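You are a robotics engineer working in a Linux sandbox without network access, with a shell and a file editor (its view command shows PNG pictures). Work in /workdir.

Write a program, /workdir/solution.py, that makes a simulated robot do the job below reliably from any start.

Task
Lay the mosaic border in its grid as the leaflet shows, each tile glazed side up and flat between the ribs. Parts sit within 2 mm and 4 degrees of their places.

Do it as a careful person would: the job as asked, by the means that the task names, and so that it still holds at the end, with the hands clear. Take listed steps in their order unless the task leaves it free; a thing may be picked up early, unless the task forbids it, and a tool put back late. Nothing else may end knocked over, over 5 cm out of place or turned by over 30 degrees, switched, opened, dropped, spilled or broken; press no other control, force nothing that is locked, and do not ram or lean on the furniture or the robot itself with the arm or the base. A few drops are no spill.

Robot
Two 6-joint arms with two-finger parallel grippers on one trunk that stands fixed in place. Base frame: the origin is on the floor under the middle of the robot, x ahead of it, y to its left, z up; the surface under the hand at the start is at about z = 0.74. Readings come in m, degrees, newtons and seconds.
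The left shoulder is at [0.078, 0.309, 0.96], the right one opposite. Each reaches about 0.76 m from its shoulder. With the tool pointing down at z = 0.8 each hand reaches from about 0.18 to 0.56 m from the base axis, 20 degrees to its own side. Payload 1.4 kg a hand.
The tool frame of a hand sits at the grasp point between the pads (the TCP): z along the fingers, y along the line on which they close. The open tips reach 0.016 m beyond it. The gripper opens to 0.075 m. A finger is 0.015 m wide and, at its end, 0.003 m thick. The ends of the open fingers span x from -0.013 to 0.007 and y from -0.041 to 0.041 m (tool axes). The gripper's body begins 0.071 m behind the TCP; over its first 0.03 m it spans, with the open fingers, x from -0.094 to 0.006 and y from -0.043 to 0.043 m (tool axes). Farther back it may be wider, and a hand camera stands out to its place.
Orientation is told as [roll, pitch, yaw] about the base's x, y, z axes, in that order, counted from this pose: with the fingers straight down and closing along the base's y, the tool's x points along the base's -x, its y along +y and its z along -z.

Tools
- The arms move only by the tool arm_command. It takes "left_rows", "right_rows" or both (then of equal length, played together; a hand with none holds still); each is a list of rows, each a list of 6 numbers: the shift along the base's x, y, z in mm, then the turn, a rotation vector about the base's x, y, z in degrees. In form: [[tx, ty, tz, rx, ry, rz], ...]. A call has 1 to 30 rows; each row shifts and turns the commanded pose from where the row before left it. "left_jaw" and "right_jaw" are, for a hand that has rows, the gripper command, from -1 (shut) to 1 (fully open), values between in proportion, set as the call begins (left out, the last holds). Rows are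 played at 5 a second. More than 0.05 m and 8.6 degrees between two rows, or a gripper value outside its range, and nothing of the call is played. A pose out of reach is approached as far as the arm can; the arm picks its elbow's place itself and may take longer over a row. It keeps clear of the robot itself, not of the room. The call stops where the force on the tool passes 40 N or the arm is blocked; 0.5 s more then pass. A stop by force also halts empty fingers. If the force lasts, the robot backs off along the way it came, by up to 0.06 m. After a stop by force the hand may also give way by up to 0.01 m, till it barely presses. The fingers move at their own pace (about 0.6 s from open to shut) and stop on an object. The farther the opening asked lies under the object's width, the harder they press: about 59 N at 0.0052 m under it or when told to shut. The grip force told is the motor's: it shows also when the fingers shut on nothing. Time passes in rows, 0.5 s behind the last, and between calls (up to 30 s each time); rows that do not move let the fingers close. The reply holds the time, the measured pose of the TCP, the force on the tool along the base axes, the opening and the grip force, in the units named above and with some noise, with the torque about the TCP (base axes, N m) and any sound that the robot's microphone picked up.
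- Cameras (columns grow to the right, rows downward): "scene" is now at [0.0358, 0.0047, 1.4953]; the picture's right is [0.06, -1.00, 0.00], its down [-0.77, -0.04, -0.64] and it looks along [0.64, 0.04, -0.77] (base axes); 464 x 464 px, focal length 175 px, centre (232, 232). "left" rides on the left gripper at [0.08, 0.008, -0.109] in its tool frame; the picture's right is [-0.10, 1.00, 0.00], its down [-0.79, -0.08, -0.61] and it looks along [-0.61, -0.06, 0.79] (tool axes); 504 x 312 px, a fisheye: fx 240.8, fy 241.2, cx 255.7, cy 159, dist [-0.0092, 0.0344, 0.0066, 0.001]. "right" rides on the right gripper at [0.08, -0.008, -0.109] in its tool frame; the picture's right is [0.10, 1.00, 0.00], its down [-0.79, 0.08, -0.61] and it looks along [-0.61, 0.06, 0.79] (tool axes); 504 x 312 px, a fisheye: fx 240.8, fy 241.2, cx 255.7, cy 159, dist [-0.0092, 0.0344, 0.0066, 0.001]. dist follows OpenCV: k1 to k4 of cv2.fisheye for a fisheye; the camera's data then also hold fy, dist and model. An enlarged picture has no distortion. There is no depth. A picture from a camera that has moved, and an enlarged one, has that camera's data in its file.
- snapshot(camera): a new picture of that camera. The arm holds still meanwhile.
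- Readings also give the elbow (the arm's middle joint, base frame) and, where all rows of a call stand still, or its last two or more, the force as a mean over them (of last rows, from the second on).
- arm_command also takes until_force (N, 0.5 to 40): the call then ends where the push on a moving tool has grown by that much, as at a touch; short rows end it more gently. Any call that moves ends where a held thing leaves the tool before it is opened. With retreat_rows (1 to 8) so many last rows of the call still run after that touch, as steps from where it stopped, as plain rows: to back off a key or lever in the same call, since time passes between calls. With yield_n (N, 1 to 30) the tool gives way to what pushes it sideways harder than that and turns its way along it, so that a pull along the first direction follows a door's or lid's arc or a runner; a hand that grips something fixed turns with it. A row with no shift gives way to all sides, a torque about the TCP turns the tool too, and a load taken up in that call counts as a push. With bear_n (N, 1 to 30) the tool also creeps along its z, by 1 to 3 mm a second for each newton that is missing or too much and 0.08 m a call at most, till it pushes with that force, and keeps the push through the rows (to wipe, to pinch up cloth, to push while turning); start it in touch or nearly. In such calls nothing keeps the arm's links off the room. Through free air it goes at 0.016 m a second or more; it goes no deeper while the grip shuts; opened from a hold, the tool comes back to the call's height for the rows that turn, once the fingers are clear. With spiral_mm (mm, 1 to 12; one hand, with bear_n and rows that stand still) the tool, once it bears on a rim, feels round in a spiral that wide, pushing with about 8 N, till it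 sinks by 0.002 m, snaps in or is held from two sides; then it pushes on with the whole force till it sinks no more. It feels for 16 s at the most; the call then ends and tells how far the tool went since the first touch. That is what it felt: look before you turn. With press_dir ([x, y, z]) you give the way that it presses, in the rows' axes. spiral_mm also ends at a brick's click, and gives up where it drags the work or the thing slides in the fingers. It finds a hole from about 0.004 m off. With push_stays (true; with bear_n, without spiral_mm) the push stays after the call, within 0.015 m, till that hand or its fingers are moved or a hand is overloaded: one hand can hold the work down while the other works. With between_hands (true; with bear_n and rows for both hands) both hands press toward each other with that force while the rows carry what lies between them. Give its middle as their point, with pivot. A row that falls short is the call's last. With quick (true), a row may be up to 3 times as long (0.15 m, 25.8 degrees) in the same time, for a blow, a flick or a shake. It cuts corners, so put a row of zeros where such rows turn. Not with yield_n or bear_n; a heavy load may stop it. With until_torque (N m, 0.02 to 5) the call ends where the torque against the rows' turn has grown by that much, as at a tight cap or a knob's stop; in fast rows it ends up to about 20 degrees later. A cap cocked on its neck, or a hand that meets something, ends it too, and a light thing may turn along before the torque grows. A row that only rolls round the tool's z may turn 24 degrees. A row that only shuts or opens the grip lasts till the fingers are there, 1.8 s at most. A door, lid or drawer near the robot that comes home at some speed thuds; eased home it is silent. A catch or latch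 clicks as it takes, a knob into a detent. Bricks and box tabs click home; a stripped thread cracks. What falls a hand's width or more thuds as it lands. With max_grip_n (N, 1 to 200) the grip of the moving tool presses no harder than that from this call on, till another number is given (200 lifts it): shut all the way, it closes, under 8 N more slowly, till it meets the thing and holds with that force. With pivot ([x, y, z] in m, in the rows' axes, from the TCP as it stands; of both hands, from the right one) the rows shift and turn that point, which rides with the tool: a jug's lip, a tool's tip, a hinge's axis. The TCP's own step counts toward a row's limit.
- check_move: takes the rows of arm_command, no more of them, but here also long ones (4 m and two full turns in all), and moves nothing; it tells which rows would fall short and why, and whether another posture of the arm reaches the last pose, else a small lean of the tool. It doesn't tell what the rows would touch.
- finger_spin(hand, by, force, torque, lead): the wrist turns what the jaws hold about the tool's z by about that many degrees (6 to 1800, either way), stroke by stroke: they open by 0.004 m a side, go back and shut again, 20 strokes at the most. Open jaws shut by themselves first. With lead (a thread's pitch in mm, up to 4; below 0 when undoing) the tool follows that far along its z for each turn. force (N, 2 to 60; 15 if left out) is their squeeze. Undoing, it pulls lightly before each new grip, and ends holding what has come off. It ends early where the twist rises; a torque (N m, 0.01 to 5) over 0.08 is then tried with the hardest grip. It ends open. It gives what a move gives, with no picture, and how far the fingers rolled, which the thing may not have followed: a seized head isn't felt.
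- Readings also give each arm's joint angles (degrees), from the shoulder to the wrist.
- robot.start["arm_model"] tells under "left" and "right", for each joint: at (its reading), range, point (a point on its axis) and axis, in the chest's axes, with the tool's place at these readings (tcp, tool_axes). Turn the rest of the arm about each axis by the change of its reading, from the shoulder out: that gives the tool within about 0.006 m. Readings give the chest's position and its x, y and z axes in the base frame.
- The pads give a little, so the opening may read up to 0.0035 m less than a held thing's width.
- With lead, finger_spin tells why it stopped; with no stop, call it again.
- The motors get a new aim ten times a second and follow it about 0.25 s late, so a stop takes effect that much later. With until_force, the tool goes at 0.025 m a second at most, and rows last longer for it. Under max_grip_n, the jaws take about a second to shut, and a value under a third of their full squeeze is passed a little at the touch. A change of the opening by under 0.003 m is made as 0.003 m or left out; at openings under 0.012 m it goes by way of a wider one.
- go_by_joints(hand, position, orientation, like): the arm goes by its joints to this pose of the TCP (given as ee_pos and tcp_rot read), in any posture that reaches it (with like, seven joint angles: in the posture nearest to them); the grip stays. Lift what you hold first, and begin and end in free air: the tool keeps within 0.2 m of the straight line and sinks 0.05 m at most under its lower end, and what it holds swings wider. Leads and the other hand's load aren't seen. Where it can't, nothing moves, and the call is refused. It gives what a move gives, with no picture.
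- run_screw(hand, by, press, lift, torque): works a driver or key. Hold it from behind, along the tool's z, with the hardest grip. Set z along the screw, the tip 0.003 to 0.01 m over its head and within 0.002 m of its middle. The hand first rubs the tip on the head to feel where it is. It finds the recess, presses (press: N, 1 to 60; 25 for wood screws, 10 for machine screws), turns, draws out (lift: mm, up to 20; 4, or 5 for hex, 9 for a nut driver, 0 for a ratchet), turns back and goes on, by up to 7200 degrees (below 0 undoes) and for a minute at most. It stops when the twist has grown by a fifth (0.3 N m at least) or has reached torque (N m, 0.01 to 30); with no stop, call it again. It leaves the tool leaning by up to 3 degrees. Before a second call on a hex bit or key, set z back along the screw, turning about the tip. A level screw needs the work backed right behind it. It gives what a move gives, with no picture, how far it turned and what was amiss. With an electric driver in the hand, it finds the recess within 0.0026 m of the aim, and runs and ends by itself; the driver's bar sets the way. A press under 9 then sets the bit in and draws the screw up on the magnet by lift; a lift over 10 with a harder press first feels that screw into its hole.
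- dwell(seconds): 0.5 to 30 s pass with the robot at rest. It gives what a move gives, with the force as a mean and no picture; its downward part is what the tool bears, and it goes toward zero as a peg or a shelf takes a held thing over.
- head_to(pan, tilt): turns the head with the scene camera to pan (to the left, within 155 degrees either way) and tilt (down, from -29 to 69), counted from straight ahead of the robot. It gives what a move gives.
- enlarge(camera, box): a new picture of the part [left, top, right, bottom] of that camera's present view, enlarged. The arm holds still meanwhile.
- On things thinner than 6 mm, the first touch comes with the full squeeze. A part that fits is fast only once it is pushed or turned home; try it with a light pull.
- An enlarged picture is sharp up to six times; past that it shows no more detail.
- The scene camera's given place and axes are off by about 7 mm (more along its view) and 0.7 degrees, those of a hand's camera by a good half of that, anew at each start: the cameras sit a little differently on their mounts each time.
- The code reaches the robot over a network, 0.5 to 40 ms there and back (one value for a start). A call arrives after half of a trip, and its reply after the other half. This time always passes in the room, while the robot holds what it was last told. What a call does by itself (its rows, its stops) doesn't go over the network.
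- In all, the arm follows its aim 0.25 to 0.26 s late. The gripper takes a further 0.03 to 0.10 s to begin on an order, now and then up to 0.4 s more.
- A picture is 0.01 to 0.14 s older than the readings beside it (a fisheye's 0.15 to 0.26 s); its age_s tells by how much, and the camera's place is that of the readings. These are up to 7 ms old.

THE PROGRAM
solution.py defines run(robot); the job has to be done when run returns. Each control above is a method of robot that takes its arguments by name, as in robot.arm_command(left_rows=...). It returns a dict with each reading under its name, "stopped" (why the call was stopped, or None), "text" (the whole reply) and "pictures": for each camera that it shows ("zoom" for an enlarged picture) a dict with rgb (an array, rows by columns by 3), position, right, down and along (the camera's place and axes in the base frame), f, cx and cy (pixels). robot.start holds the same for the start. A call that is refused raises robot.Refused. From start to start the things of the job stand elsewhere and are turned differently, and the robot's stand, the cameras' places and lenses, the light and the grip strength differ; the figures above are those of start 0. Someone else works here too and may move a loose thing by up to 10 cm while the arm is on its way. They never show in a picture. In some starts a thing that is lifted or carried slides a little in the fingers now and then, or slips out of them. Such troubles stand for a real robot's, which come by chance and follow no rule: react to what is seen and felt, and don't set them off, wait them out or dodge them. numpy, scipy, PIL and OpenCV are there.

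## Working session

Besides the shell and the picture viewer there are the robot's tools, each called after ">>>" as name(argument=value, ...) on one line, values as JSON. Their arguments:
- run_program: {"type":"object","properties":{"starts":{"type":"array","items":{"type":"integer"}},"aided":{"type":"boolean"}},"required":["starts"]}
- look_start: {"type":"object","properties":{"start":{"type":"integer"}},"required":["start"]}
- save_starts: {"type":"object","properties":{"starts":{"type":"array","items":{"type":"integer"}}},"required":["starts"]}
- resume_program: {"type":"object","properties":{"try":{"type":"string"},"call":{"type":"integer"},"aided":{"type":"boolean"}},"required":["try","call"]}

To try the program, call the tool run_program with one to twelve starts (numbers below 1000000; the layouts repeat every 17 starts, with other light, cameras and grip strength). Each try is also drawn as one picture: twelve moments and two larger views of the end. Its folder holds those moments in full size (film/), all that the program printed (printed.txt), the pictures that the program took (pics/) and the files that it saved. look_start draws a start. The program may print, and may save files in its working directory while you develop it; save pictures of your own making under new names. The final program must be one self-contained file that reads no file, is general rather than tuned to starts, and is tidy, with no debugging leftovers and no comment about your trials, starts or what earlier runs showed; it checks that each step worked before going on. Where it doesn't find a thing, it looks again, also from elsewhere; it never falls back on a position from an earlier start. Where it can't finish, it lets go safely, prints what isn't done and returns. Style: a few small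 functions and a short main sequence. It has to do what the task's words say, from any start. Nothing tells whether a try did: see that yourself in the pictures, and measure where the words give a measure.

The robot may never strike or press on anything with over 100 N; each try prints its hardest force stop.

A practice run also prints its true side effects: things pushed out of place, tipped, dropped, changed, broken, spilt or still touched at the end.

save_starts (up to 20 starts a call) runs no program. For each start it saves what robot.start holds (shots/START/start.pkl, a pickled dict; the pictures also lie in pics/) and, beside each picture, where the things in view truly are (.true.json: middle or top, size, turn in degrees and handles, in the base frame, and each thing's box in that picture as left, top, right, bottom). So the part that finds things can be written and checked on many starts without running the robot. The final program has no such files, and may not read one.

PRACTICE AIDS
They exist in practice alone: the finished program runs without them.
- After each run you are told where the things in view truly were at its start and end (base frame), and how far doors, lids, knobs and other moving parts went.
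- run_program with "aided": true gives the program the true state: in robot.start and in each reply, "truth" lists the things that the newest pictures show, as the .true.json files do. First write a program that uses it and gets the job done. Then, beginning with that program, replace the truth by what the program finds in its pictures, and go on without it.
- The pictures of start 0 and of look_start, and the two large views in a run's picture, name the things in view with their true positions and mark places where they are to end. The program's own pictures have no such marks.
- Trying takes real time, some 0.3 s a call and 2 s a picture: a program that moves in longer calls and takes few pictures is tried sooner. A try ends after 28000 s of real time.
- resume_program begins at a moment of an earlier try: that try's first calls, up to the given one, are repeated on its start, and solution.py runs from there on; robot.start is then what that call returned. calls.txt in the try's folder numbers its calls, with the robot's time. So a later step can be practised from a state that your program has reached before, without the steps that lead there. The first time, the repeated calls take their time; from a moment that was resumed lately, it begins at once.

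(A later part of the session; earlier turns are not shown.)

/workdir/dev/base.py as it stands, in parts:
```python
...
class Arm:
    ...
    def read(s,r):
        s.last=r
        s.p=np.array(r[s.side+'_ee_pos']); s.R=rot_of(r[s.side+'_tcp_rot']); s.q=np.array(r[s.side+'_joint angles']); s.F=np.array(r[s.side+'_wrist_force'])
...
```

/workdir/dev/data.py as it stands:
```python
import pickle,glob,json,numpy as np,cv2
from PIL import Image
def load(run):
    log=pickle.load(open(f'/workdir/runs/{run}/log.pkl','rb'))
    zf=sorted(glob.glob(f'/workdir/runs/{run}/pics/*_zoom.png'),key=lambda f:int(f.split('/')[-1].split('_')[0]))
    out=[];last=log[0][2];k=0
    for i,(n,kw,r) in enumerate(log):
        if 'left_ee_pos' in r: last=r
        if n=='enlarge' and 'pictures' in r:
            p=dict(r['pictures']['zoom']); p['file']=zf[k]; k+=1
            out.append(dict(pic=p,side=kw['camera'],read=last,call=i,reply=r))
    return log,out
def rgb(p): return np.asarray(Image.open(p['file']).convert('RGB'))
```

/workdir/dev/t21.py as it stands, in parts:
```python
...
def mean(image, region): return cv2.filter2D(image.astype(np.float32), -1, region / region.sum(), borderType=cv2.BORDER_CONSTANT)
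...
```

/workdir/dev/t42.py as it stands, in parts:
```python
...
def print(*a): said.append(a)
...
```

```bash
cd /workdir; cat dev/p4_plan.py
```

```text
# ---------------------------------------------------------------- planning

Hold = namedtuple('Hold', 'arm tile grip width play')  # grip: the hand's pose in the tile's frame
LAYING_LEAN, FETCHING_LEAN = 25, 40


def finger_points(width, play):
    """Points of the room that the fingers' ends need to open and shut round a tile."""
    return np.array([(x, side * (width / 2 + y), z) for side in (-1, 1) for z in (0, 7, 14)
                     for x in np.linspace(0, 11 + z, 4) for y in np.linspace(1, play + 3.5 + 0.3 * z, 3)])


def holds(bench, tile, most_lean):
    """The ways to take a tile clear of its neighbours, easiest first. The fingertips go as deep as they can."""
    obstacles = bench.supports(but=tile) if tile.stray else bench.obstacles(but=tile)
    ways = product(range(3, 10) if tile.stray else (10,), (7, 4), (0, 90, 180, 270), range(5, most_lean + 1, 5), (50, 44, 38))
    for depth, play, turn, lean, elbow in sorted(ways, key=lambda way: way[3] - 5 * way[0] - 4 * way[1] - way[4]
                                                 + abs(heading(tile.pose @ pose(yaw=way[2]))) / 4):
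        lean -= np.degrees(np.arcsin((tile.pose @ pose(yaw=turn))[2, 0]))
        width, grip = tile.size[0 if turn % 180 else 1], pose(yaw=turn) @ pose((0.17 * lean - 7, 0, 5 - depth), 0, lean)
        hand = tile.pose @ grip
        upright = abs(heading(hand)) < 110 and slant(hand) < most_lean + 3
        if upright and clearance(apply(hand, finger_points(width, play)), obstacles) > 1.3:
            yield from (Hold(arm, tile, grip, width, play) for arm in bench.arms if arm.reaches(hand, elbow))


def direct(bench, tile, cell):
    """A hold with which one arm lays the tile in its cell with little lean, or None."""
    for hold in holds(bench, tile, LAYING_LEAN):
        if hold.width == tile.size[1] and hold.arm.reaches(bench.seat(cell) @ pose(yaw=-heading(hold.grip)) @ hold.grip):
            return hold
    return None


def table_places(bench, arm, grip):
    """Free places on the bare table, in front of the mat, where the arm can set down a tile held like this."""
    dip = max(0, slant(grip) - FETCHING_LEAN)  # the tile goes down far end first where the hand would lean too much
    x, z = apply(bench.mat, (-124, 0, TABLE_TOP + 5 + 0.42 * dip))[[0, 2]]
    for y, yaw in product((60, -25, 145, -110, 230, -195), (0, -45, 45)):
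        place = pose((x, arm.sign * y, z), yaw, -dip) @ pose(yaw=-heading(grip))
        free = bench.room([place[:3, 3]]) > 50
        if free and arm.reaches(place @ grip):
            yield place


def by_way_of_table(bench, tile, cell=None):
    """A hold and a place on the table for the tile, from where it can go straight to the cell if one is given; or None."""
    for hold in holds(bench, tile, FETCHING_LEAN):
        for place in table_places(bench, hold.arm, hold.grip):
            if cell is None or direct(bench, Tile(tile.kind, place), cell):
                return hold, place
    return None


def way_out(bench, tile):
    """A step by which a tile, struck off the loose ones, may be slid to where it can be gripped; or None."""
    for length, angle in product((12, 25, 40), range(0, 360, 45)):
        step = apply(pose(yaw=angle), (-length, 0, 0))
        shifted = replace(tile, pose=moved(tile.pose, step))
        if (tile.stray or not bench.overlaps(shifted)) and any(holds(bench, shifted, FETCHING_LEAN - 5)):
            return step
    return None
```

```bash
cd /workdir; cat dev/p5_act.py; cat dev/debug.py dev/logger.py dev/mk.sh dev/sm.sh dev/cl.py
```

```text
# ---------------------------------------------------------------- handling tiles
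# A tile is struck off the loose ones while it is handled, so that a step
# which fails leaves it missing, to be looked for afresh.

RELEASE = pose((0, 0, 11))  # the fingertips stay above the laid tiles


def pick(bench, hold):
    """Grip a tile; unless it is a stray, with the fingertips resting beside it, which fixes its height in the hand."""
    arm, tile, above = hold.arm, hold.tile, pose((0, 0, 0 if hold.tile.stray else 3))
    bench.loose.remove(tile)

    def find(expected, spread):
        view = arm.look(expected[:3, 3], 22)
        place, share = view.locate(tile.edges, expected, spread, bench.boxes(arm.where()))
        DEBUG and print('   tile', untwist(inv(expected) @ place), round(share, 2), 'tips', round(inv(place)[2, 3] + 5, 1), glaze(view.colours(place, patch(tile.size))))
        if share < 0.33:
            raise Trouble('a tile is not where it was')
        return place

    def measure():
        hand = arm.where()
        place = hand @ find(inv(hand) @ tile.pose, (3, 3, 2, 0.4, 0.4, 3))
        tile.pose = moved(place if tile.stray else level(place), UP * (tile.pose[2, 3] - place[2, 3]))
        return inv(hand) @ (tile.pose if tile.stray else place) @ above @ hold.grip

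    bench.travel(arm, moved(tile.pose @ hold.grip, 33 * UP))
    arm.jaws(hold.width + 2 * hold.play)
    arm.steer(tile.pose @ above @ hold.grip, measure, (3, hold.play / 2.5, 1.2 if tile.stray else 2, 1.5, 1.5, 1.5), 20)
    if not tile.stray:
        arm.touch_down()
        tile.pose = level(tile.pose, arm.where()[2, 3] + 5)
    arm.jaws(0)
    DEBUG and print('   width', round(arm.opening, 1), 'height', round(arm.where()[2, 3] - bench.mat[2, 3], 1))
    if abs(arm.opening + 1 - hold.width) > 2.5:
        raise Trouble('the fingers missed a tile')
    along = apply(hold.grip @ inv(arm.where()), tile.pose[:3, 3]) * abs(pose(yaw=heading(hold.grip))[:3, 0]).round()
    bench.held, tile.pose = tile, inv(hold.grip) @ pose(along)
    if not tile.stray:
        tile.pose = find(inv(arm.where()) @ level(arm.where() @ tile.pose, arm.where()[2, 3] + 5), (2, 2, 0.02, 0.05, 0.05, 1))


def put_down(bench, arm, place):
    """Set the held tile on the table by touch, and let go."""
    tile = bench.held
    bench.travel(arm, moved(place @ inv(tile.pose), 9 * UP), rest=2)
    arm.touch_down()
    DEBUG and print('   table', round(arm.where()[2, 3] - bench.mat[2, 3], 1))
    arm.jaws(arm.opening + 12)
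    bench.loose.append(Tile(tile.kind, level(arm.where() @ tile.pose, bench.mat[2, 3] + TABLE_TOP + 5)))
    bench.held = None


def set_in(bench, arm, cell):
    """Bring the held tile square over its cell, guided by the ribs, and let go of it just above them."""
    tile, shifts = bench.held, [np.zeros(6)]
    goal = bench.seat(cell) @ RELEASE @ pose(yaw=90 * round(heading(tile.pose) / 90))

    def measure():
        view = arm.look(tile.pose[:3, 3] + (-8, 0, 0), 30)
        now, share = view.locate(tile.edges, tile.pose, (2, 2, 2, 2, 2, 2))
        slid = abs(view.pixels(now, corners(tile.size)) - view.pixels(tile.pose, corners(tile.size))).mean(0).max()
        DEBUG and print('   held', untwist(inv(tile.pose) @ now), round(share, 2), round(slid / view.scale(now, [(0, 0, 0)]), 2))
        if share < 0.35 or slid > 0.9 * view.scale(now, [(0, 0, 0)]):
            raise Trouble('the tile slid in the fingers')
        shifts.append(untwist(inv(tile.pose) @ view.fit(now, tile.edges, tile.pose, (2, 2, 0.02, 0.05, 0.05, 1))[0]))
        held = tile.pose @ twist(np.mean(shifts, 0))
        return inv(bench.sight(arm, view, screens=[(held, tile.size)])) @ goal @ inv(held)

    bench.travel(arm, moved(goal @ inv(tile.pose), 18 * UP))
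    arm.steer(goal @ inv(tile.pose), measure, (0.5, 0.5, 0.8, 1, 1, 0.6), 10)
    arm.jaws(arm.opening + 5)
    bench.held = None


def drag(bench, top, step):
    """Press the shut fingertips on a tile's top and slide it by a step, or until it sinks."""
    margin = np.array([max(step[0], 0) + 15, step[1], 0])
    arm, target = bench.reach(top + margin, 7, range(5, FETCHING_LEAN + 1, 5), (0, 25, 50))
    if arm is None:
        raise Trouble('a tile is out of reach')
    target = moved(target, -margin)
    bench.travel(arm, moved(target, 18 * UP))
    arm.jaws(0)
    arm.steer(target, lambda: inv(arm.where()) @ target, (3, 2, 3, 3, 3, 3), 0)
    arm.touch_down()
    start, length = arm.read, np.linalg.norm(step)
    for asked in range(3, int(length) + 16, 3):
        arm.shift(3 * step / length, speed=1.5, rest=2)
        gone = gap(start, arm.read)
        if not asked - 18 < gone[:3] @ step / length < length or gone[2] < -1.2:
            break
    DEBUG and print('DRAG', step, gone[:3], gap(target, arm.where())[:3])


def rib_under(bench, tile, cell):
    """The side of its cell on whose rib a tile rests, as x and y; both are zero if it lies flat between the ribs."""
    top = apply(bench.seat(cell), 5 * UP)
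    arm, view = bench.look_at(top, 35, leans=(35, 40, 30))
    if arm is None:
        raise Trouble('a cell is out of reach')
    hand = bench.sight(arm, view, 3, [(inv(arm.where()) @ bench.seat(cell), tile.size)])
    view, (pitch, roll) = arm.look(apply(inv(hand), top), 13), np.degrees(RIB_HEIGHT / tile.size[:2])
    shares = {}
    for x, y in product((0, -1, 1), repeat=2):
        rest = twist((2.2 * x, 2.2 * y, RIB_HEIGHT / 2 * (abs(x) + abs(y)), roll * y * (not x), -pitch * x * (not y), 0))
        rest = inv(hand) @ bench.seat(cell) @ rest
        shares[x, y] = view.fit(rest, tile.rim, rest, (0.7, 0.7, 0.5, 0.7, 0.7, 0.7), reaches=(1.5, 1, 0.7, 0.5))[1]
    side = max(shares, key=lambda side: shares[side] - 0.12 * any(side))
    DEBUG and print('LAID', cell, side, round(shares[0, 0], 2), round(max(list(shares.values())[1:]), 2), TRUTH(bench.seat(cell)))
    if shares[side] < 0.45:
        raise Trouble('a tile is not in its cell')
    return side


def ease_in(bench, tile, cell):
    """Count a tile as laid once it lies flat in its cell; while it rests on a rib, slide it off."""
    for _ in range(4):
        side = rib_under(bench, tile, cell)
        if not any(side):
            bench.laid[cell] = tile
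            return
        drag(bench, apply(bench.seat(cell), 7 * UP), bench.grid[:3, :2] @ side * -4)
    raise Trouble('a tile does not go into its cell')


def let_go(bench):
    """Leave the working hand empty: a tile that it still holds goes on the table."""
    arm = bench.out[0]
    arm.follow([], rest=3)
    if bench.held and arm.opening > 15:
        place = next(table_places(bench, arm, inv(bench.held.pose)), None)
        if place is None:
            raise Trouble('there is no room on the table')
        put_down(bench, arm, place)
    else:
        bench.held = None
        arm.jaws(arm.opening + 8)


# ---------------------------------------------------------------- the job

def advance(bench, cell, kind):
    """Do the next thing that this cell needs. Stray tiles are first cleared away to the table."""
    seat, strays = bench.seat(cell), [tile for tile in bench.loose if tile.stray]
    tiles = sorted(strays or (tile for tile in bench.loose if tile.kind == kind), key=lambda tile: apart(tile.pose, seat))
    for tile in tiles:
        if not tile.stray and (hold := direct(bench, tile, cell)):
            DEBUG and print('PLAN', cell, kind, 'direct', hold.arm.side, untwist(tile.pose @ hold.grip))
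            pick(bench, hold)
            set_in(bench, hold.arm, cell)
            return ease_in(bench, tile, cell)
    for tile in tiles:
        if plan := by_way_of_table(bench, tile, None if tile.stray else cell):
            DEBUG and print('PLAN', cell, kind, 'table', plan[0].arm.side, untwist(tile.pose @ plan[0].grip), untwist(plan[0].grip)[2])
            pick(bench, plan[0])
            return put_down(bench, plan[0].arm, plan[1])
    tile = tiles[0]
    bench.loose.remove(tile)
    if tile.kind == kind and apart(tile.pose, seat) < 6:
        return ease_in(bench, tile, cell)
    if (step := way_out(bench, tile)) is not None:
        drag(bench, apply(tile.pose, 5 * UP), step)
    raise Trouble('a tile could not be gripped where it lay')


def lay(bench, cell, kinds):
    """Get a tile of the right kind into the cell, if there is one, taking stock afresh after every mishap."""
    upset = False
    for _ in range(16):
        if cell in bench.laid:
            return
        try:
            if bench.grid_moved:
                bench.follow_grid()
            if upset:
                let_go(bench)
            if upset or not bench.has(kinds[cell]):
                bench.search(kinds)
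            if not bench.has(kinds[cell]):
                return
            upset = False
            advance(bench, cell, kinds[cell])
        except Trouble as trouble:
            print(f'Cell {cell + 1}: {trouble}')
            upset = True
    if cell not in bench.laid:
        raise Trouble(f'cell {cell + 1} could not be filled')


def withdraw(bench):
    """Let go and take the hands clear."""
    for _ in range(3):
        try:
            let_go(bench)
            for arm in bench.out[:]:
                bench.park(arm)
            return
        except Trouble as trouble:
            print('While withdrawing:', trouble)


def run(robot):
    bench = Bench(robot)
    try:
        for arm in bench.arms:
            bench.calibrate(arm)
        kinds = bench.read_leaflet()
        DEBUG and print('LEAFLET', ''.join(c[0] if c != 'black' else 'k' for _, c in kinds) == 'yrgbrykggbrykry')
        bench.survey()
        DEBUG and print('TILES', len(bench.loose), bench.missing(kinds))
        bench.search(kinds)
        for _ in range(2):
            if len(bench.laid) < len(CELLS):
                for cell in range(len(CELLS)):
                    lay(bench, cell, kinds)
                bench.review()
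    except (Trouble, robot.Refused) as trouble:
        print('Stopped:', trouble)
    withdraw(bench)
    empty = [cell + 1 for cell in range(len(CELLS)) if cell not in bench.laid]
    print(f'Not done: cells {empty}, counted from the back left.' if empty else 'The border is laid.')
DEBUG=1
import builtins as _b
np.set_printoptions(precision=2,suppress=True,linewidth=200)
def print(*a):
    with open('debug.txt','a') as f: _b.print(len(_L[0].log)-1,*a,file=f)
    if str(a[0])[:1].isupper() and str(a[0]).split()[0] not in('PLAN','LAID','INSPECT','DRAG','Cell','SABOTAGE'): _b.print(*a)
def TRUTH(seat):
    tr=[q for q in _L[0].log[-1][2].get('truth',[]) if 'tile' in q['name']]
    if not tr: return ''
    q=min(tr,key=lambda q:np.linalg.norm(np.multiply(q['centre'],1000)-seat[:3,3]))
    return 'truth',q['centre'],q['yaw'],q['tilt']
import pickle as _pk
class Logged:
    def __init__(s,robot):
        s._r=robot; s.start=robot.start; s.Refused=robot.Refused; s.log=[('start',{},s._strip(robot.start))]
    def _strip(s,r):
        o={k:v for k,v in r.items() if k!='pictures'}
        o['pictures']={c:{k:v for k,v in p.items() if k!='rgb'} for c,p in r.get('pictures',{}).items()}
        return o
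    def __getattr__(s,n):
        f=getattr(s._r,n)
        def g(**k):
            try: r=f(**k)
            except s.Refused as e:
                s.log.append((n,k,{'refused':str(e)})); raise
            s.log.append((n,k,s._strip(r))); return r
        return g
    def save(s): _pk.dump(s.log,open('log.pkl','wb'));_pk.dump(_fits,open('fits.pkl','wb'))
_run=run;_fits=[];_fit=View.fit;_L=[]
def _logged_fit(self,T,model,prior,spread,screens=(),**k):
    r=_fit(self,T,model,prior,spread,screens,**k)
    rows,spot,normal=self.edges(r[0],model,screens)
    _fits.append(dict(call=len(_L[0].log)-1,T=r[0],start=T,prior=prior,spread=spread,screens=list(screens),share=r[1],spot=spot.astype(np.float32),name=model.__name__,size=getattr(getattr(model,'__self__',None),'size',None),to_camera=self.to_camera))
    return r
View.fit=_logged_fit
def run(robot):
    L=Logged(robot);_L.append(L)
    try: _run(L)
    finally: L.save()
cd /workdir/dev && cat p1_core.py p2_find.py p3_bench.py p4_plan.py p5_act.py debug.py $1 logger.py > ../solution.py && python3 -c "import ast;ast.parse(open('/workdir/solution.py').read())"
for r in "$@"; do echo $r; grep -E "^[0-9]+ (SABO|LAID|INSPECT|DRAG|Cell|PLAN.*table|Stop|While|Not|REVIEW)" /workdir/runs/$r/debug.txt | sed "s/SABOTAGE/S/;s/, /,/g;s/'truth',//;s/'//g;s/  */ /g" | cut -c1-170; done
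from h import *
# python3 cl.py RUN from to : the arm commands with readings
log=pickle.load(open(f'/workdir/runs/{sys.argv[1]}/log.pkl','rb'))
for i in range(int(sys.argv[2]),int(sys.argv[3])+1):
    n,k,r=log[i]
    if n!='arm_command': print(i,n);continue
    s=list(k)[0].split('_')[0];rows=np.array(k[s+'_rows'])
    print(i,s[0],len(rows),'sum',rows.sum(0).round(1),'jaw',round(k.get(s+'_jaw',9),2),'pos',np.multiply(r[s+'_ee_pos'],1000),'rot',r[s+'_tcp_rot'],'F',r[s+'_wrist_force'],'w',r[s+'_gripper_width'],r['stopped'] or '')
```

```bash
cd /workdir/dev; bash sm.sh 025_start202 | head -120; sed -n 1,75p ../runs/025_start202/debug.txt | cut -c1-200
```

```text
025_start202
83 LAID 0 (0,0) 0.85 0.45 ([0.489,0.058,0.764],-90.0,0)
120 Cell 2: the left hand did not come to rest where it should
169 Cell 2: stopped in row 8 (left hand): the arm was blocked; the commanded pose is now the measured one
177 INSPECT (narrow,red) [503.63 -8.89 770.38 -0.46 6.09 -0.86] [0.74] 0.98 True ([0.488,0.019,0.764],-91.0,0)
177 PLAN 1 (narrow,red) table left [499.39 -8.83 770.84 -0.58 -10. -0.79] 0.0
184 Cell 2: the fingers missed a tile
192 INSPECT (narrow,red) [503.64 -8.34 769.78 -0.43 5.89 -0.92] [0.73] 0.89 True ([0.488,0.019,0.764],-91.0,0)
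192 PLAN 1 (narrow,red) table left [499.46 -8.26 771.22 -0.55 -10. -0.85] 1.0
201 Cell 2: the fingers missed a tile
209 INSPECT (narrow,red) [503.6 -8.94 769.92 -0.46 5.94 -1.01] [0.73] 1.0 True ([0.488,0.019,0.764],-91.0,0)
209 PLAN 1 (narrow,red) table left [499.44 -8.85 771.36 -0.6 -10. -0.94] 1.0
216 Cell 2: the fingers missed a tile
224 INSPECT (narrow,red) [503.25 -9.24 769.65 -0.11 5.91 -1.03] [0.76] 0.91 True ([0.488,0.019,0.764],-91.0,0)
224 PLAN 1 (narrow,red) table left [499.08 -9.16 771.09 -0.25 -10. -1. ] 1.0
231 Cell 2: the fingers missed a tile
239 INSPECT (narrow,red) [503.86 -8.54 769.2 -0.92 5.53 -0.82] [0.76] 0.97 True ([0.488,0.019,0.764],-91.0,0)
239 PLAN 1 (narrow,red) table left [499.71 -8.45 771.61 -1.02 -9.99 -0.68] 2.0
246 Cell 2: the fingers missed a tile
254 INSPECT (narrow,red) [503.76 -9. 769.75 -0.69 5.87 -0.79] [0.76] 0.94 True ([0.488,0.019,0.764],-91.0,0)
254 PLAN 1 (narrow,red) table left [499.58 -8.92 771.19 -0.79 -9.99 -0.69] 1.0
265 Cell 2: the fingers missed a tile
273 INSPECT (narrow,red) [503.93 -8.91 769.46 -0.9 5.62 -0.84] [0.76] 0.98 True ([0.488,0.019,0.764],-91.0,0)
273 PLAN 1 (narrow,red) table left [499.7 -8.83 770.88 -1.01 -9.99 -0.71] 1.0
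282 Cell 2: the fingers missed a tile
290 INSPECT (narrow,red) [504.01 -8.93 769.46 -0.39 5.44 -1.01] [0.76] 0.96 True ([0.488,0.019,0.764],-91.0,0)
290 PLAN 1 (narrow,red) table left [499.75 -8.85 770.87 -0.52 -10. -0.95] 1.0
297 Cell 2: the fingers missed a tile
305 INSPECT (narrow,red) [505.24 -9.15 767.28 -0.26 4.29 -0.49] [0.83] 0.94 True ([0.488,0.019,0.764],-90.0,0)
305 PLAN 1 (narrow,red) table left [505.35 -4.65 768.26 -15.15 -8.36 -89.33] 1.0
316 Cell 2: the fingers missed a tile
324 INSPECT (narrow,red) [503.39 -10.72 767.1 -3.77 0.48 -4.91] [0.6] 0.92 True ([0.485,0.016,0.767],-95.0,15)
324 PLAN 1 (narrow,red) table left [503.89 -4.88 765.71 -8.52 -7.33 -94.62] -1.0
377 Cell 2: the left hand did not come to rest where it should
424 LAID 1 (0,0) 0.95 0.58 ([0.486,0.019,0.764],90.0,0)
458 Cell 3: the grid is not where it was
469 INSPECT (square,green) [504.66 -46.57 765.89 0.63 2.71 0.7 ] [0.77] 0.87 True ([0.487,-0.019,0.764],-89.0,0)
469 PLAN 2 (square,green) table left [504.66 -43.09 766.93 -17.65 -13.66 -87.81] 1.0
513 Cell 3: the grid is not where it was
526 INSPECT (square,green) [505.18 -46.81 764.65 0.05 2. -0.08] [0.84] 0.9 True ([0.487,-0.019,0.764],0.0,0)
526 PLAN 2 (square,green) table right [505.24 -50.42 766.65 17.22 -14.13 88.56] 2.0
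583 Cell 3: the left hand did not come to rest where it should
614 Cell 3: a pose is out of the left arms reach
617 Cell 3: stopped in row 11 (left hand): the arm was blocked; the commanded pose is now the measured one
668 LAID 2 (-1,0) 0.0 0.45 ([0.487,-0.019,0.764],-90.0,0)
680 DRAG [ 4. 0. -0.] [ 3.71 2.4 -1.43] [ 2.37 2.11 -10.61]
685 LAID 2 (0,0) 0.79 0.52 ([0.487,-0.02,0.764],-90.0,0)
716 LAID 3 (0,0) 0.85 0.47 ([0.487,-0.057,0.764],-90.0,0)
754 LAID 4 (0,0) 0.85 0.57 ([0.487,-0.096,0.764],-90.0,0)
779 LAID 5 (0,0) 0.91 0.56 ([0.487,-0.133,0.764],-89.0,0)
811 LAID 6 (0,0) 0.91 0.47 ([0.488,-0.172,0.764],-90.0,0)
811 PLAN 7 (narrow,green) table left [604.1 127.6 748.53 -0.07 -20. -0.38] -5.0
864 LAID 7 (0,0) 0.86 0.57 ([0.488,-0.21,0.764],-89.0,0)
902 LAID 8 (0,0) 0.91 0.54 ([0.436,0.057,0.764],-90.0,0)
937 LAID 9 (0,0) 0.88 0.41 ([0.436,0.006,0.764],90.0,0)
971 LAID 10 (0,0) 0.9 0.53 ([0.436,-0.032,0.764],-90.0,0)
1010 LAID 11 (0,0) 0.9 0.55 ([0.436,-0.071,0.764],-90.0,0)
1010 PLAN 12 (narrow,black) table right [597.24 -84.13 748.62 8.29 -29.23 30.92] -5.0
1060 LAID 12 (0,0) 0.89 0.54 ([0.436,-0.108,0.764],-90.0,0)
1060 PLAN 13 (square,red) table left [604.14 209.49 748.41 -0.51 -14.99 -3.84] -5.0
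1108 LAID 13 (0,0) 0.91 0.57 ([0.436,-0.147,0.764],-90.0,0)
1143 LAID 14 (0,0) 0.92 0.52 ([0.437,-0.198,0.764],-89.0,0)
6 left [ 5.83 -0.26 -8.75  0.19 -0.   -0.  ] 0.32380839284809326
8    found grid [480.31 -97.48 781.98  -2.58  -6.59  -0.21] 0.86
10    grid [ 1.68 -2.03  2.74  0.1   0.09 -0.04] 0.89
12    grid [ 2.14  0.88 -0.27  0.35  0.07 -0.22] 0.75
14    grid [ 1.98  0.55  1.3  -0.04  0.1   0.23] 0.81
20 right [ 4.53  1.35 -5.49  0.12 -0.   -0.56] 0.37785418910135604
22    found grid [465.9  -55.91 765.51   2.07  -1.16   0.38] 0.83
24    grid [5.86 3.11 3.51 0.65 0.63 0.03] 0.93
26    grid [ 0.56 -0.89  1.16 -0.15  0.28  0.18] 0.73
28    grid [ 0.82  0.11  1.79  0.22  0.15 -0.03] 0.8
31 LEAFLET True
35    scan ('square', 'yellow') [437.71 126.38 753.78  -2.05] 1.35 0.77
35    scan ('narrow', 'red') [438.34 208.59 754.07  -2.13] 0.9 0.53
35    scan ('narrow', 'brown') [526.93 144.86 753.42 155.24] 0.79 0.67
35    scan ('narrow', 'red') [607.04 194.45 752.95 174.94] 0.5 0.41
35    scan ('narrow', 'green') [603.82 125.84 753.98  -0.37] 0.47 0.84
37    scan ('narrow', 'brown') [528.33 146.06 753.35 155.74] 0.9 0.62
37    scan ('square', 'brown') [590.53  -5.82 753.03 -27.74] 0.79 0.59
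37    scan ('square', 'green') [523.86 208.89 753.44   1.12] 0.77 0.88
37    scan ('narrow', 'green') [605.88 126.91 753.91  -0.53] 0.61 0.83
39    scan ('narrow', 'brown') [528.79 146.89 753.71 155.44] 1.03 0.47
39    scan ('square', 'red') [608.58 209.19 753.41  -3.86] 0.85 0.81
39    scan ('narrow', 'green') [607.7  127.58 753.53  -0.39] 0.65 0.89
41    scan ('narrow', 'black') [601.08 -82.5  753.46 121.84] 0.46 0.82
44    scan ('square', 'red') [ 604.03 -197.87  753.78    2.67] 0.73 0.77
44    scan ('narrow', 'black') [598.85 -83.13 753.62 121.65] 0.51 0.56
44    scan ('narrow', 'yellow') [ 617.56 -319.3   753.79   91.07] 0.43 0.44
46    scan ('square', 'yellow') [ 605.49 -320.78  752.75    1.25] 1.16 0.7
46    scan ('square', 'yellow') [ 521.07 -320.54  753.65    1.16] 1.06 0.48
46    scan ('square', 'green') [ 604.45 -402.38  753.78   -0.54] 0.63 0.66
46    scan ('narrow', 'black') [ 533.67 -402.57  753.64   89.32] 0.31 0.39
48    scan ('square', 'yellow') [ 521.5  -322.45  753.12    1.09] 1.44 0.54
48    scan ('narrow', 'yellow') [ 456.87 -410.93  754.09  106.57] 1.24 0.54
48    scan ('square', 'red') [ 603.06 -201.87  752.91    2.3 ] 0.81 0.67
48    scan ('square', 'black') [ 520.75 -404.44  753.85   -1.02] 0.65 0.72
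50    scan ('narrow', 'red') [ 435.56 -323.31  753.78   -0.06] 0.99 0.85
50 TILES 15 Counter()
50 PLAN 0 ('square', 'yellow') direct left [431.56 126.6  748.78  -0.09  -5.    -2.05]
55    tile [-0.28 -2.19 -1.17  0.01  0.13 -0.22] 0.68 tips 24.5 yellow
55    steer 20 [ 1.37 -2.02 -1.48  0.12 -0.06 -0.16]
57    tile [-0.37  0.08 -1.11 -0.03  0.17 -0.16] 0.47 tips 3.1 yellow
57    steer 0 [ 0.22 -0.07 -0.06  0.06  0.19 -0.31]
58    touch 1.9114320292159164
59    touch 3.9235722287468207
60    width 47.0 height -13.2
61    tile [ 0.29 -0.09 -0.    0.    0.   -0.29] 0.54 tips 0.0 yellow
65    held [ 0.25 -0.29 -0.06 -0.6   0.38 -0.2 ] 0.61 0.3
65    grid [-0.24  2.2   0.57 -0.06  0.22  0.22] 0.9
65    steer 10 [ 2.12 -2.11 -2.63  0.28 -0.52 -0.01]
67    held [ 0.27 -0.35 -0.03 -0.18  0.56 -0.09] 0.62 0.33
67    grid [-0.15  1.98  0.54 -0.02  0.15  0.1 ] 0.88
67    steer 0 [-0.28 -1.34  1.05  0.09  0.06 -0.16]
69    held [ 0.18 -0.12  0.1  -0.25  0.6   0.02] 0.59 0.23
69    grid [-0.04  2.1   0.96 -0.05  0.21  0.14] 0.89
69    steer 0 [-0.14  1.01 -0.37 -0.3   0.29  0.08]
71    held [ 0.19 -0.24  0.08 -0.41  0.66 -0.23] 0.69 0.25
71    grid [ 0.06  2.22  0.87 -0.05  0.16  0.18] 0.89
71    steer 0 [ 0.28  0.7  -1.63  0.12 -0.05  0.06]
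73    held [ 0.27 -0.38 -0.03 -0.25  0.5  -0.08] 0.61 0.37
73    grid [-0.15  2.22  0.85 -0.04  0.2   0.15] 0.86
73    steer 0 [ 0.12  1.   -0.28  0.01 -0.2   0.07]
75    held [ 0.4   0.07 -0.2  -0.48  0.3  -0.23] 0.58 0.2
75    grid [-0.4   1.88  0.83  0.03  0.26  0.18] 0.92
75    steer 0 [-0.86 -0.24  1.2  -0.05  0.04 -0.04]
77    held [ 0.62  0.21 -0.59 -0.37 -0.08 -0.03] 0.58 0.25
77    grid [-0.12  1.93  0.7  -0.01  0.25  0.16] 0.92
77    steer 0 [ 0.53  0.03 -0.56 -0.04  0.06 -0.12]
82    grid [ 2.54  0.34  0.76 -0.16  0.24  0.06] 0.7
83 LAID 0 (0, 0) 0.85 0.45 ('truth', [0.489, 0.058, 0.764], -90.0, 0)
83 PLAN 1 ('narrow', 'red') direct left [432.19 208.82 749.07  -0.09  -5.    -2.13]
88    tile [-1.3  -1.08 -1.29 -0.01  0.09 -0.52] 0.71 tips 25.6 red
88    steer 20 [ 0.5  -0.96 -2.58  0.32  0.37 -0.32]
90    tile [-0.17  0.05 -1.53 -0.    0.12 -0.02] 0.52 tips 3.1 red
90    steer 0 [-0.64 -0.32 -0.1   0.25 -0.09 -0.07]
91    touch 1.8999999999999773
```

```bash
cd /workdir/dev; cat h.py; cat > cl2.py <<'E'
from h import *
log=pickle.load(open(f'/workdir/runs/{sys.argv[1]}/log.pkl','rb'))
for i in range(int(sys.argv[2]),int(sys.argv[3])+1):
    n,k,r=log[i]
    if n!='arm_command': continue
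    s=list(k)[0].split('_')[0];rows=np.array(k[s+'_rows'])
    print(i,s[0],len(rows),'sum',rows.sum(0).round(1),'pos',np.multiply(r[s+'_ee_pos'],1000),'q',r[s+'_joint angles'],'F',r[s+'_wrist_force'],r['stopped'] or '', 'OOR' if 'out of reach' in r['text'] else '')
E
python3 cl2.py 025_start202 96 172 | cut -c1-220
```

```text
import sys,pickle,numpy as np,cv2,json
sys.path.insert(0,'/workdir/dev')
import data
exec(open('/workdir/dev/p1_core.py').read())
np.set_printoptions(precision=2,suppress=True,linewidth=200)
class Fake:
    def __init__(s,log):
        s.start=dict(log[0][2]); s.start['pictures']={c:dict(p,rgb=np.zeros((312,504,3))) for c,p in s.start['pictures'].items()}
def arms_of(log):
    r=Fake(log); return {s:Arm(r,s) for s in('left','right')}
def view_of(arm,z):
    arm.note(z['read']); p=dict(z['pic'],rgb=data.rgb(z['pic']))
    fingers = [(hull + (0, arm.opening / 2, 0)) * (1, side, 1) for hull in (FINGER, KNUCKLE) for side in (-1, 1)]
    return View(p,arm.mount,fingers+[BODY])
def tile(ims,cols,name='/workdir/pics/m.png',scale=1):
    ims=[cv2.resize(np.asarray(i,np.uint8),None,fx=scale,fy=scale,interpolation=cv2.INTER_AREA) for i in ims]
    while len(ims)%cols: ims.append(ims[0]*0)
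    cv2.imwrite(name,np.vstack([np.hstack(ims[i:i+cols]) for i in range(0,len(ims),cols)])[...,::-1])
96 l 10 sum [  61.2 -228.1   -2.4   -2.8    0.4    1.8] pos [483.3  -2.8 811. ] q [34.4, 65.2, 0.0, 42.0, 62.1, 94.6, 33.6] F [-1.9, 1.3, -0.2]  
97 l 12 sum [ 0. -0. -8.  0.  0.  0.] pos [482.1  -1.4 803.8] q [34.3, 64.7, 0.0, 44.6, 60.0, 94.5, 33.7] F [0.3, -0.7, -0.8]  
99 l 12 sum [  4.1  -4.  -11.9   0.1  -0.1  -0.1] pos [484.8  -4.3 790.2] q [34.4, 67.5, 0.0, 42.3, 59.8, 94.7, 33.8] F [3.1, -2.2, 2.7]  
101 l 14 sum [ 2.6 -1.7  2.  -0.2 -0.3 -0.1] pos [487.8  -6.2 791.9] q [34.5, 68.3, 0.0, 40.3, 60.6, 94.8, 33.5] F [2.7, -1.3, 0.6]  
103 l 13 sum [ 0.2 -0.5  0.7 -0.1  0.1  0.1] pos [487.4  -6.5 791.8] q [34.5, 68.9, 0.0, 39.1, 61.5, 94.9, 33.7] F [2.6, -0.8, -1.1]  
105 l 13 sum [ 0.9 -0.5  0.8 -0.2 -0.1  0. ] pos [489.8  -5.7 795.9] q [34.2, 68.5, 0.0, 38.9, 61.6, 94.6, 33.7] F [0.1, -0.2, 0.4]  
107 l 13 sum [-0.7 -1.  -2.2  0.1  0.1 -0.1] pos [487.1  -6.  788.3] q [34.5, 68.7, 0.0, 40.4, 60.4, 94.7, 33.8] F [2.2, -1.9, -0.7]  
109 l 14 sum [ 1.  -0.3  3.  -0.1 -0.2 -0. ] pos [488.9  -7.4 794.9] q [34.5, 68.3, 0.0, 39.6, 61.0, 94.7, 33.7] F [1.5, -0.7, -0.7]  
111 l 13 sum [-0.2  0.2 -1.4  0.1  0.2 -0. ] pos [488.3  -8.2 793.2] q [34.6, 69.2, 0.0, 38.2, 61.8, 94.8, 33.8] F [1.7, -1.0, 0.4]  
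113 l 13 sum [ 0.6  0.3 -0.2 -0.1 -0.   0. ] pos [490.2  -7.6 793.5] q [34.4, 68.6, 0.0, 39.3, 60.8, 94.7, 33.7] F [-1.0, 2.4, -0.6]  
115 l 13 sum [-1.   0.2 -0.8  0.2  0.3 -0. ] pos [488.7  -6.7 794.6] q [34.4, 69.3, 0.0, 37.8, 62.4, 94.7, 33.7] F [-1.1, 1.9, 0.4]  
117 l 13 sum [ 0.4 -0.7 -1.4 -0.  -0.1 -0. ] pos [488.7  -8.  792.3] q [34.6, 70.0, 0.0, 36.9, 62.7, 94.8, 33.9] F [-1.2, 0.4, -0.3]  
119 l 13 sum [ 0.9 -0.1  0.2 -0.1 -0.1 -0. ] pos [488.6  -6.7 787.7] q [34.4, 69.6, 0.0, 38.8, 61.1, 94.6, 33.5] F [2.4, -2.0, -1.5]  
121 l 3 sum [0. 0. 0. 0. 0. 0.] pos [488.6  -6.7 787.8] q [34.4, 69.6, 0.0, 38.8, 61.1, 94.6, 33.5] F [2.5, -1.7, 0.3]  
122 l 3 sum [ 0.   0.  22.2  0.   0.   0. ] pos [491.9  -9.5 812.9] q [34.5, 69.1, 0.0, 34.0, 65.4, 94.6, 33.5] F [-2.3, 1.1, 0.3]  
123 l 10 sum [-158.2   76.8  -42.6   -0.2    0.6    0.6] pos [331.4  69.3 771.7] q [38.3, 31.9, 0.0, 113.7, 24.2, 95.0, 38.4] F [0.6, 0.0, 0.5]  
124 l 6 sum [ 0.  0. -6.  0.  0.  0.] pos [329.5  69.4 764.9] q [38.5, 32.7, 0.0, 114.4, 22.9, 95.0, 38.4] F [-0.1, -0.5, 0.8]  
125 l 4 sum [ 0.  0. -3.  0.  0.  0.] pos [330.4  69.3 762.2] q [38.4, 33.2, 0.0, 114.4, 22.4, 95.0, 38.4] F [-0.5, 0.3, -0.7]  
126 l 4 sum [ 0.  0. -3.  0.  0.  0.] pos [329.9  69.1 759.9] q [38.5, 33.5, 0.0, 114.4, 22.1, 95.0, 38.4] F [-1.2, 1.0, 3.6]  
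127 l 4 sum [ 0.  0. -3.  0.  0.  0.] pos [329.7  68.9 759. ] q [38.5, 33.8, 0.0, 114.1, 22.3, 95.0, 38.4] F [-0.9, 1.4, 10.1]  
128 l 4 sum [ 0.  0. -3.  0.  0.  0.] pos [330.2  70.  758.4] q [38.4, 34.0, 0.0, 114.1, 22.3, 95.0, 38.3] F [-1.3, 1.5, 16.7]  
129 l 4 sum [0. 0. 0. 0. 0. 0.] pos [329.5  74.4 758.2] q [38.2, 34.1, 0.0, 113.8, 23.3, 95.5, 37.8] F [0.5, 3.1, 18.0]  
130 l 8 sum [ 0.   0.  72.2  0.   0.   0. ] pos [332.6  69.1 823.6] q [38.3, 25.3, 0.0, 109.6, 35.0, 95.2, 38.1] F [-0.2, 0.2, -1.1]  
131 l 4 sum [ -5.    7.  -29.8  -0.4  -0.4  -0.2] pos [326.   76.4 795.6] q [38.1, 26.7, 0.0, 115.2, 27.5, 95.2, 38.1] F [-0.4, -0.2, 0.4]  
132 l 4 sum [0. 0. 0. 0. 0. 0.] pos [326.5  76.8 795.3] q [37.8, 26.7, 0.0, 115.4, 27.2, 94.9, 37.9] F [0.2, 0.0, 0.5]  
133 l 10 sum [  0.  -0. -10.   0.   0.  -0.] pos [325.6  75.8 786.9] q [38.1, 27.8, 0.0, 116.1, 25.3, 94.9, 37.7] F [0.0, -0.2, 0.3]  
135 l 11 sum [ 3.9 -6.1 -3.1 -0.   0.1  0.2] pos [330.1  69.1 782.6] q [38.4, 29.7, 0.0, 114.2, 25.3, 94.9, 38.1] F [0.2, -0.4, 0.1]  
137 l 11 sum [ -0.4   0.4 -18.9   0.1   0.1   0.2] pos [330.5  69.3 764.6] q [38.4, 32.5, 0.0, 114.9, 22.0, 94.9, 38.3] F [0.4, 0.1, 0.9]  
139 l 6 sum [ 0.  0. -6.  0.  0.  0.] pos [330.1  70.  760. ] q [38.3, 33.1, 0.0, 115.2, 21.1, 94.9, 38.3] F [1.2, 0.3, 8.4]  
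140 l 4 sum [ 0.  0. -3.  0.  0.  0.] pos [330.1  70.3 759.3] q [38.3, 33.2, 0.0, 115.3, 21.0, 94.9, 38.3] F [0.9, -0.1, 12.6]  
141 l 4 sum [0. 0. 0. 0. 0. 0.] pos [330.4  70.6 759. ] q [38.2, 33.4, 0.0, 115.0, 21.3, 94.9, 38.1] F [-1.6, 1.4, 13.1]  
143 l 6 sum [ 0.   0.  58.6  0.   0.   0. ] pos [330.   69.3 811.2] q [38.4, 26.1, 0.0, 111.8, 31.7, 94.8, 38.2] F [0.1, -0.7, -1.1]  
144 l 8 sum [151.6 -69.9  -2.4   0.5   0.   -0.3] pos [481.3  -1.4 809. ] q [34.3, 63.5, 0.0, 45.9, 59.5, 94.6, 34.2] F [-2.8, 1.4, -0.2]  
145 l 12 sum [ 0. -0. -8.  0.  0.  0.] pos [482.7   0.  803. ] q [34.1, 64.5, 0.0, 45.2, 59.6, 94.5, 33.9] F [-3.0, 1.7, 0.9]  
147 l 13 sum [ 5.  -5.1 -1.  -0.2 -0.2 -0.3] pos [486.8  -5.3 800.7] q [34.3, 67.4, 0.0, 40.0, 61.8, 94.4, 33.7] F [0.6, -2.7, 0.7]  
149 l 12 sum [ 2.6 -0.9 -7.7 -0.  -0.2  0.2] pos [487.2  -4.8 791.7] q [34.2, 67.3, 0.0, 42.4, 59.3, 94.4, 33.8] F [1.1, -1.4, -0.1]  
151 l 13 sum [ 0.8 -1.2  1.3  0.1 -0.  -0. ] pos [490.5  -6.5 795.9] q [34.2, 68.3, 0.0, 39.5, 60.9, 94.5, 33.9] F [1.3, -0.4, 0.0]  
153 l 13 sum [-0.6  0.1 -2.   0.2  0.2 -0.1] pos [491.3  -6.1 793.6] q [34.1, 69.2, 0.0, 38.2, 61.7, 94.4, 33.7] F [1.9, -0.5, 0.9]  
155 l 13 sum [-0.7 -0.4 -0.9  0.1  0.1 -0. ] pos [486.1  -5.2 790.7] q [34.4, 68.5, 0.0, 40.2, 60.9, 94.5, 33.9] F [2.9, -2.2, 2.4]  
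157 l 13 sum [ 1.8 -0.7  1.3 -0.2 -0.3  0. ] pos [490.7  -7.  792.2] q [34.3, 69.6, 0.0, 37.8, 61.8, 94.8, 33.8] F [-1.1, 1.2, -1.5]  
159 l 13 sum [ 0.  -0.4  0.7 -0.1  0.   0. ] pos [488.7  -6.9 790.7] q [34.3, 69.0, 0.0, 39.3, 61.0, 94.4, 33.9] F [3.1, -2.1, -1.8]  
161 l 13 sum [ 0.7 -0.1  1.7 -0.  -0.1 -0. ] pos [492.4  -9.5 796.7] q [34.4, 69.7, 0.0, 36.6, 62.3, 94.4, 33.9] F [-1.7, 1.3, 0.7]  
163 l 13 sum [-0.6  1.2 -2.5  0.3  0.3 -0. ] pos [491.7  -6.4 791.7] q [34.1, 70.5, 0.0, 36.0, 62.9, 94.4, 33.8] F [0.4, -1.3, -0.2]  
165 l 13 sum [ 0.2 -1.   0.9 -0.1 -0.1 -0.1] pos [488.8  -6.4 791.7] q [34.3, 69.1, 0.0, 38.9, 61.4, 94.6, 33.9] F [2.0, -2.0, 0.0]  
167 l 4 sum [0. 0. 0. 0. 0. 0.] pos [488.9  -6.3 791.7] q [34.3, 69.0, 0.0, 38.9, 61.4, 94.6, 33.9] F [-0.2, -0.2, -0.6]  
168 l 4 sum [ 0.   0.  32.4  0.   0.   0. ] pos [491.   -8.  825.3] q [34.3, 68.8, 0.0, 31.7, 68.2, 94.6, 33.9] F [-3.1, 2.2, 0.0]  
169 l 8 sum [-44.5   6.2   2.   -1.8 -29.3   2.5] pos [442.6   0.3 824.5] q [43.2, 35.1, 0.0, 100.6, 11.7, 114.3, 37.8] F [0.8, -0.6, 0.8] stopped in row 8 (left hand): the arm was blocked; the commanded pose is now the 
170 l 3 sum [0. 0. 0. 0. 0. 0.] pos [443.3  -0.2 825.1] q [43.2, 35.1, 0.0, 100.6, 11.4, 114.3, 37.8] F [-0.1, 0.7, 0.5]  
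171 l 4 sum [0. 0. 0. 0. 0. 0.] pos [442.    1.3 822.9] q [43.3, 35.1, 0.0, 101.0, 11.4, 114.3, 37.8] F [0.6, -0.5, 0.1]  
172 l 3 sum [ 0.   0.  14.2  0.   0.   0. ] pos [442.1  -0.5 834.2] q [43.4, 34.0, 0.0, 100.1, 13.2, 114.3, 37.8] F [-0.5, 0.2, -1.3]  
```

```bash
cd /workdir/dev; ls ../runs | tail -30; cat > t50.py <<'E'
from h import *
import glob,re,os
rows=[]
for d in sorted(glob.glob('/workdir/runs/02[0-5]_start*'))+sorted(glob.glob('/workdir/runs/01[5-9]_start*')):
    if not os.path.exists(d+'/log.pkl'): continue
    log=pickle.load(open(d+'/log.pkl','rb'))
    L=open(d+'/debug.txt').read().split('\n')
    cur=None
    for i,l in enumerate(L):
        m=re.match(r'(\d+)\s+steer (\S+) \[(.*)\]',l)
        if m and i>1 and 'grid' in L[i-1] and 'held' in L[i-2]:
            c=int(m[1]);miss=np.array(m[3].split(),float)
            n,k,r=log[c-1]; s=list(k)[0].split('_')[0]
            if float(m[2])>0 and (cur is None or cur['last']<c-2): cur=dict(run=d[-14:],miss=[],q=None,side=s,last=c);rows.append(cur)
            cur['last']=c
            if float(m[2])==0: cur['miss'].append(miss);cur['q']=r[s+'_joint angles'];cur['rot']=r[s+'_tcp_rot']
rows=[r for r in rows if r['miss']]
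e=np.array([r['q'][3] for r in rows]);n=np.array([len(r['miss']) for r in rows])
for lo,hi in((30,40),(40,44),(44,48),(48,52),(52,58),(58,65),(65,75),(75,120)):
    k=(e>=lo)&(e<hi)
    if k.any():
        later=np.array([m for r,kk in zip(rows,k) if kk for m in r['miss'][1:]])
        print(lo,hi,k.sum(),'landings mean',n[k].mean().round(2),'max',n[k].max(),'later rms',np.sqrt((later**2).mean(0))[:3] if len(later) else '')
E
python3 t50.py
```

```text
013_start3
013_start5
013_start7
013_start8
013_start9
016_start2
016_start6
017_start1
017_start11
017_start14
017_start16
017_start4
017_start6
018_start16
019_start10
019_start3
020_start2
020_start9
021_start5
022_start4
022_start7
023_start4
023_start7
024_start7
025_start200
025_start201
025_start202
025_start203
025_start204
025_start205Traceback (most recent call last):
  File "/workdir/dev/t50.py", line 7, in <module>
    L=open(d+'/debug.txt').read().split('\n')
      ~~~~^^^^^^^^^^^^^^^^
FileNotFoundError: [Errno 2] No such file or directory: '/workdir/runs/024_start7/debug.txt'
```

```bash
cd /workdir/dev; sed -i "s#if not os.path.exists(d+'/log.pkl'): continue#if not os.path.exists(d+'/log.pkl') or not os.path.exists(d+'/debug.txt'): continue#" t50.py; python3 t50.py
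```

```text
30 40 11 landings mean 5.55 max 11 later rms [1.16 0.95 2.25]
40 44 26 landings mean 5.54 max 10 later rms [0.94 0.74 1.76]
44 48 19 landings mean 5.05 max 9 later rms [0.91 0.75 1.36]
48 52 36 landings mean 4.08 max 9 later rms [0.67 0.67 1.06]
52 58 41 landings mean 3.66 max 10 later rms [0.8  0.72 0.91]
58 65 45 landings mean 3.38 max 8 later rms [0.7  0.7  0.82]
65 75 50 landings mean 3.24 max 6 later rms [0.62 0.6  0.74]
75 120 89 landings mean 3.65 max 10 later rms [0.74 0.77 0.79]
```

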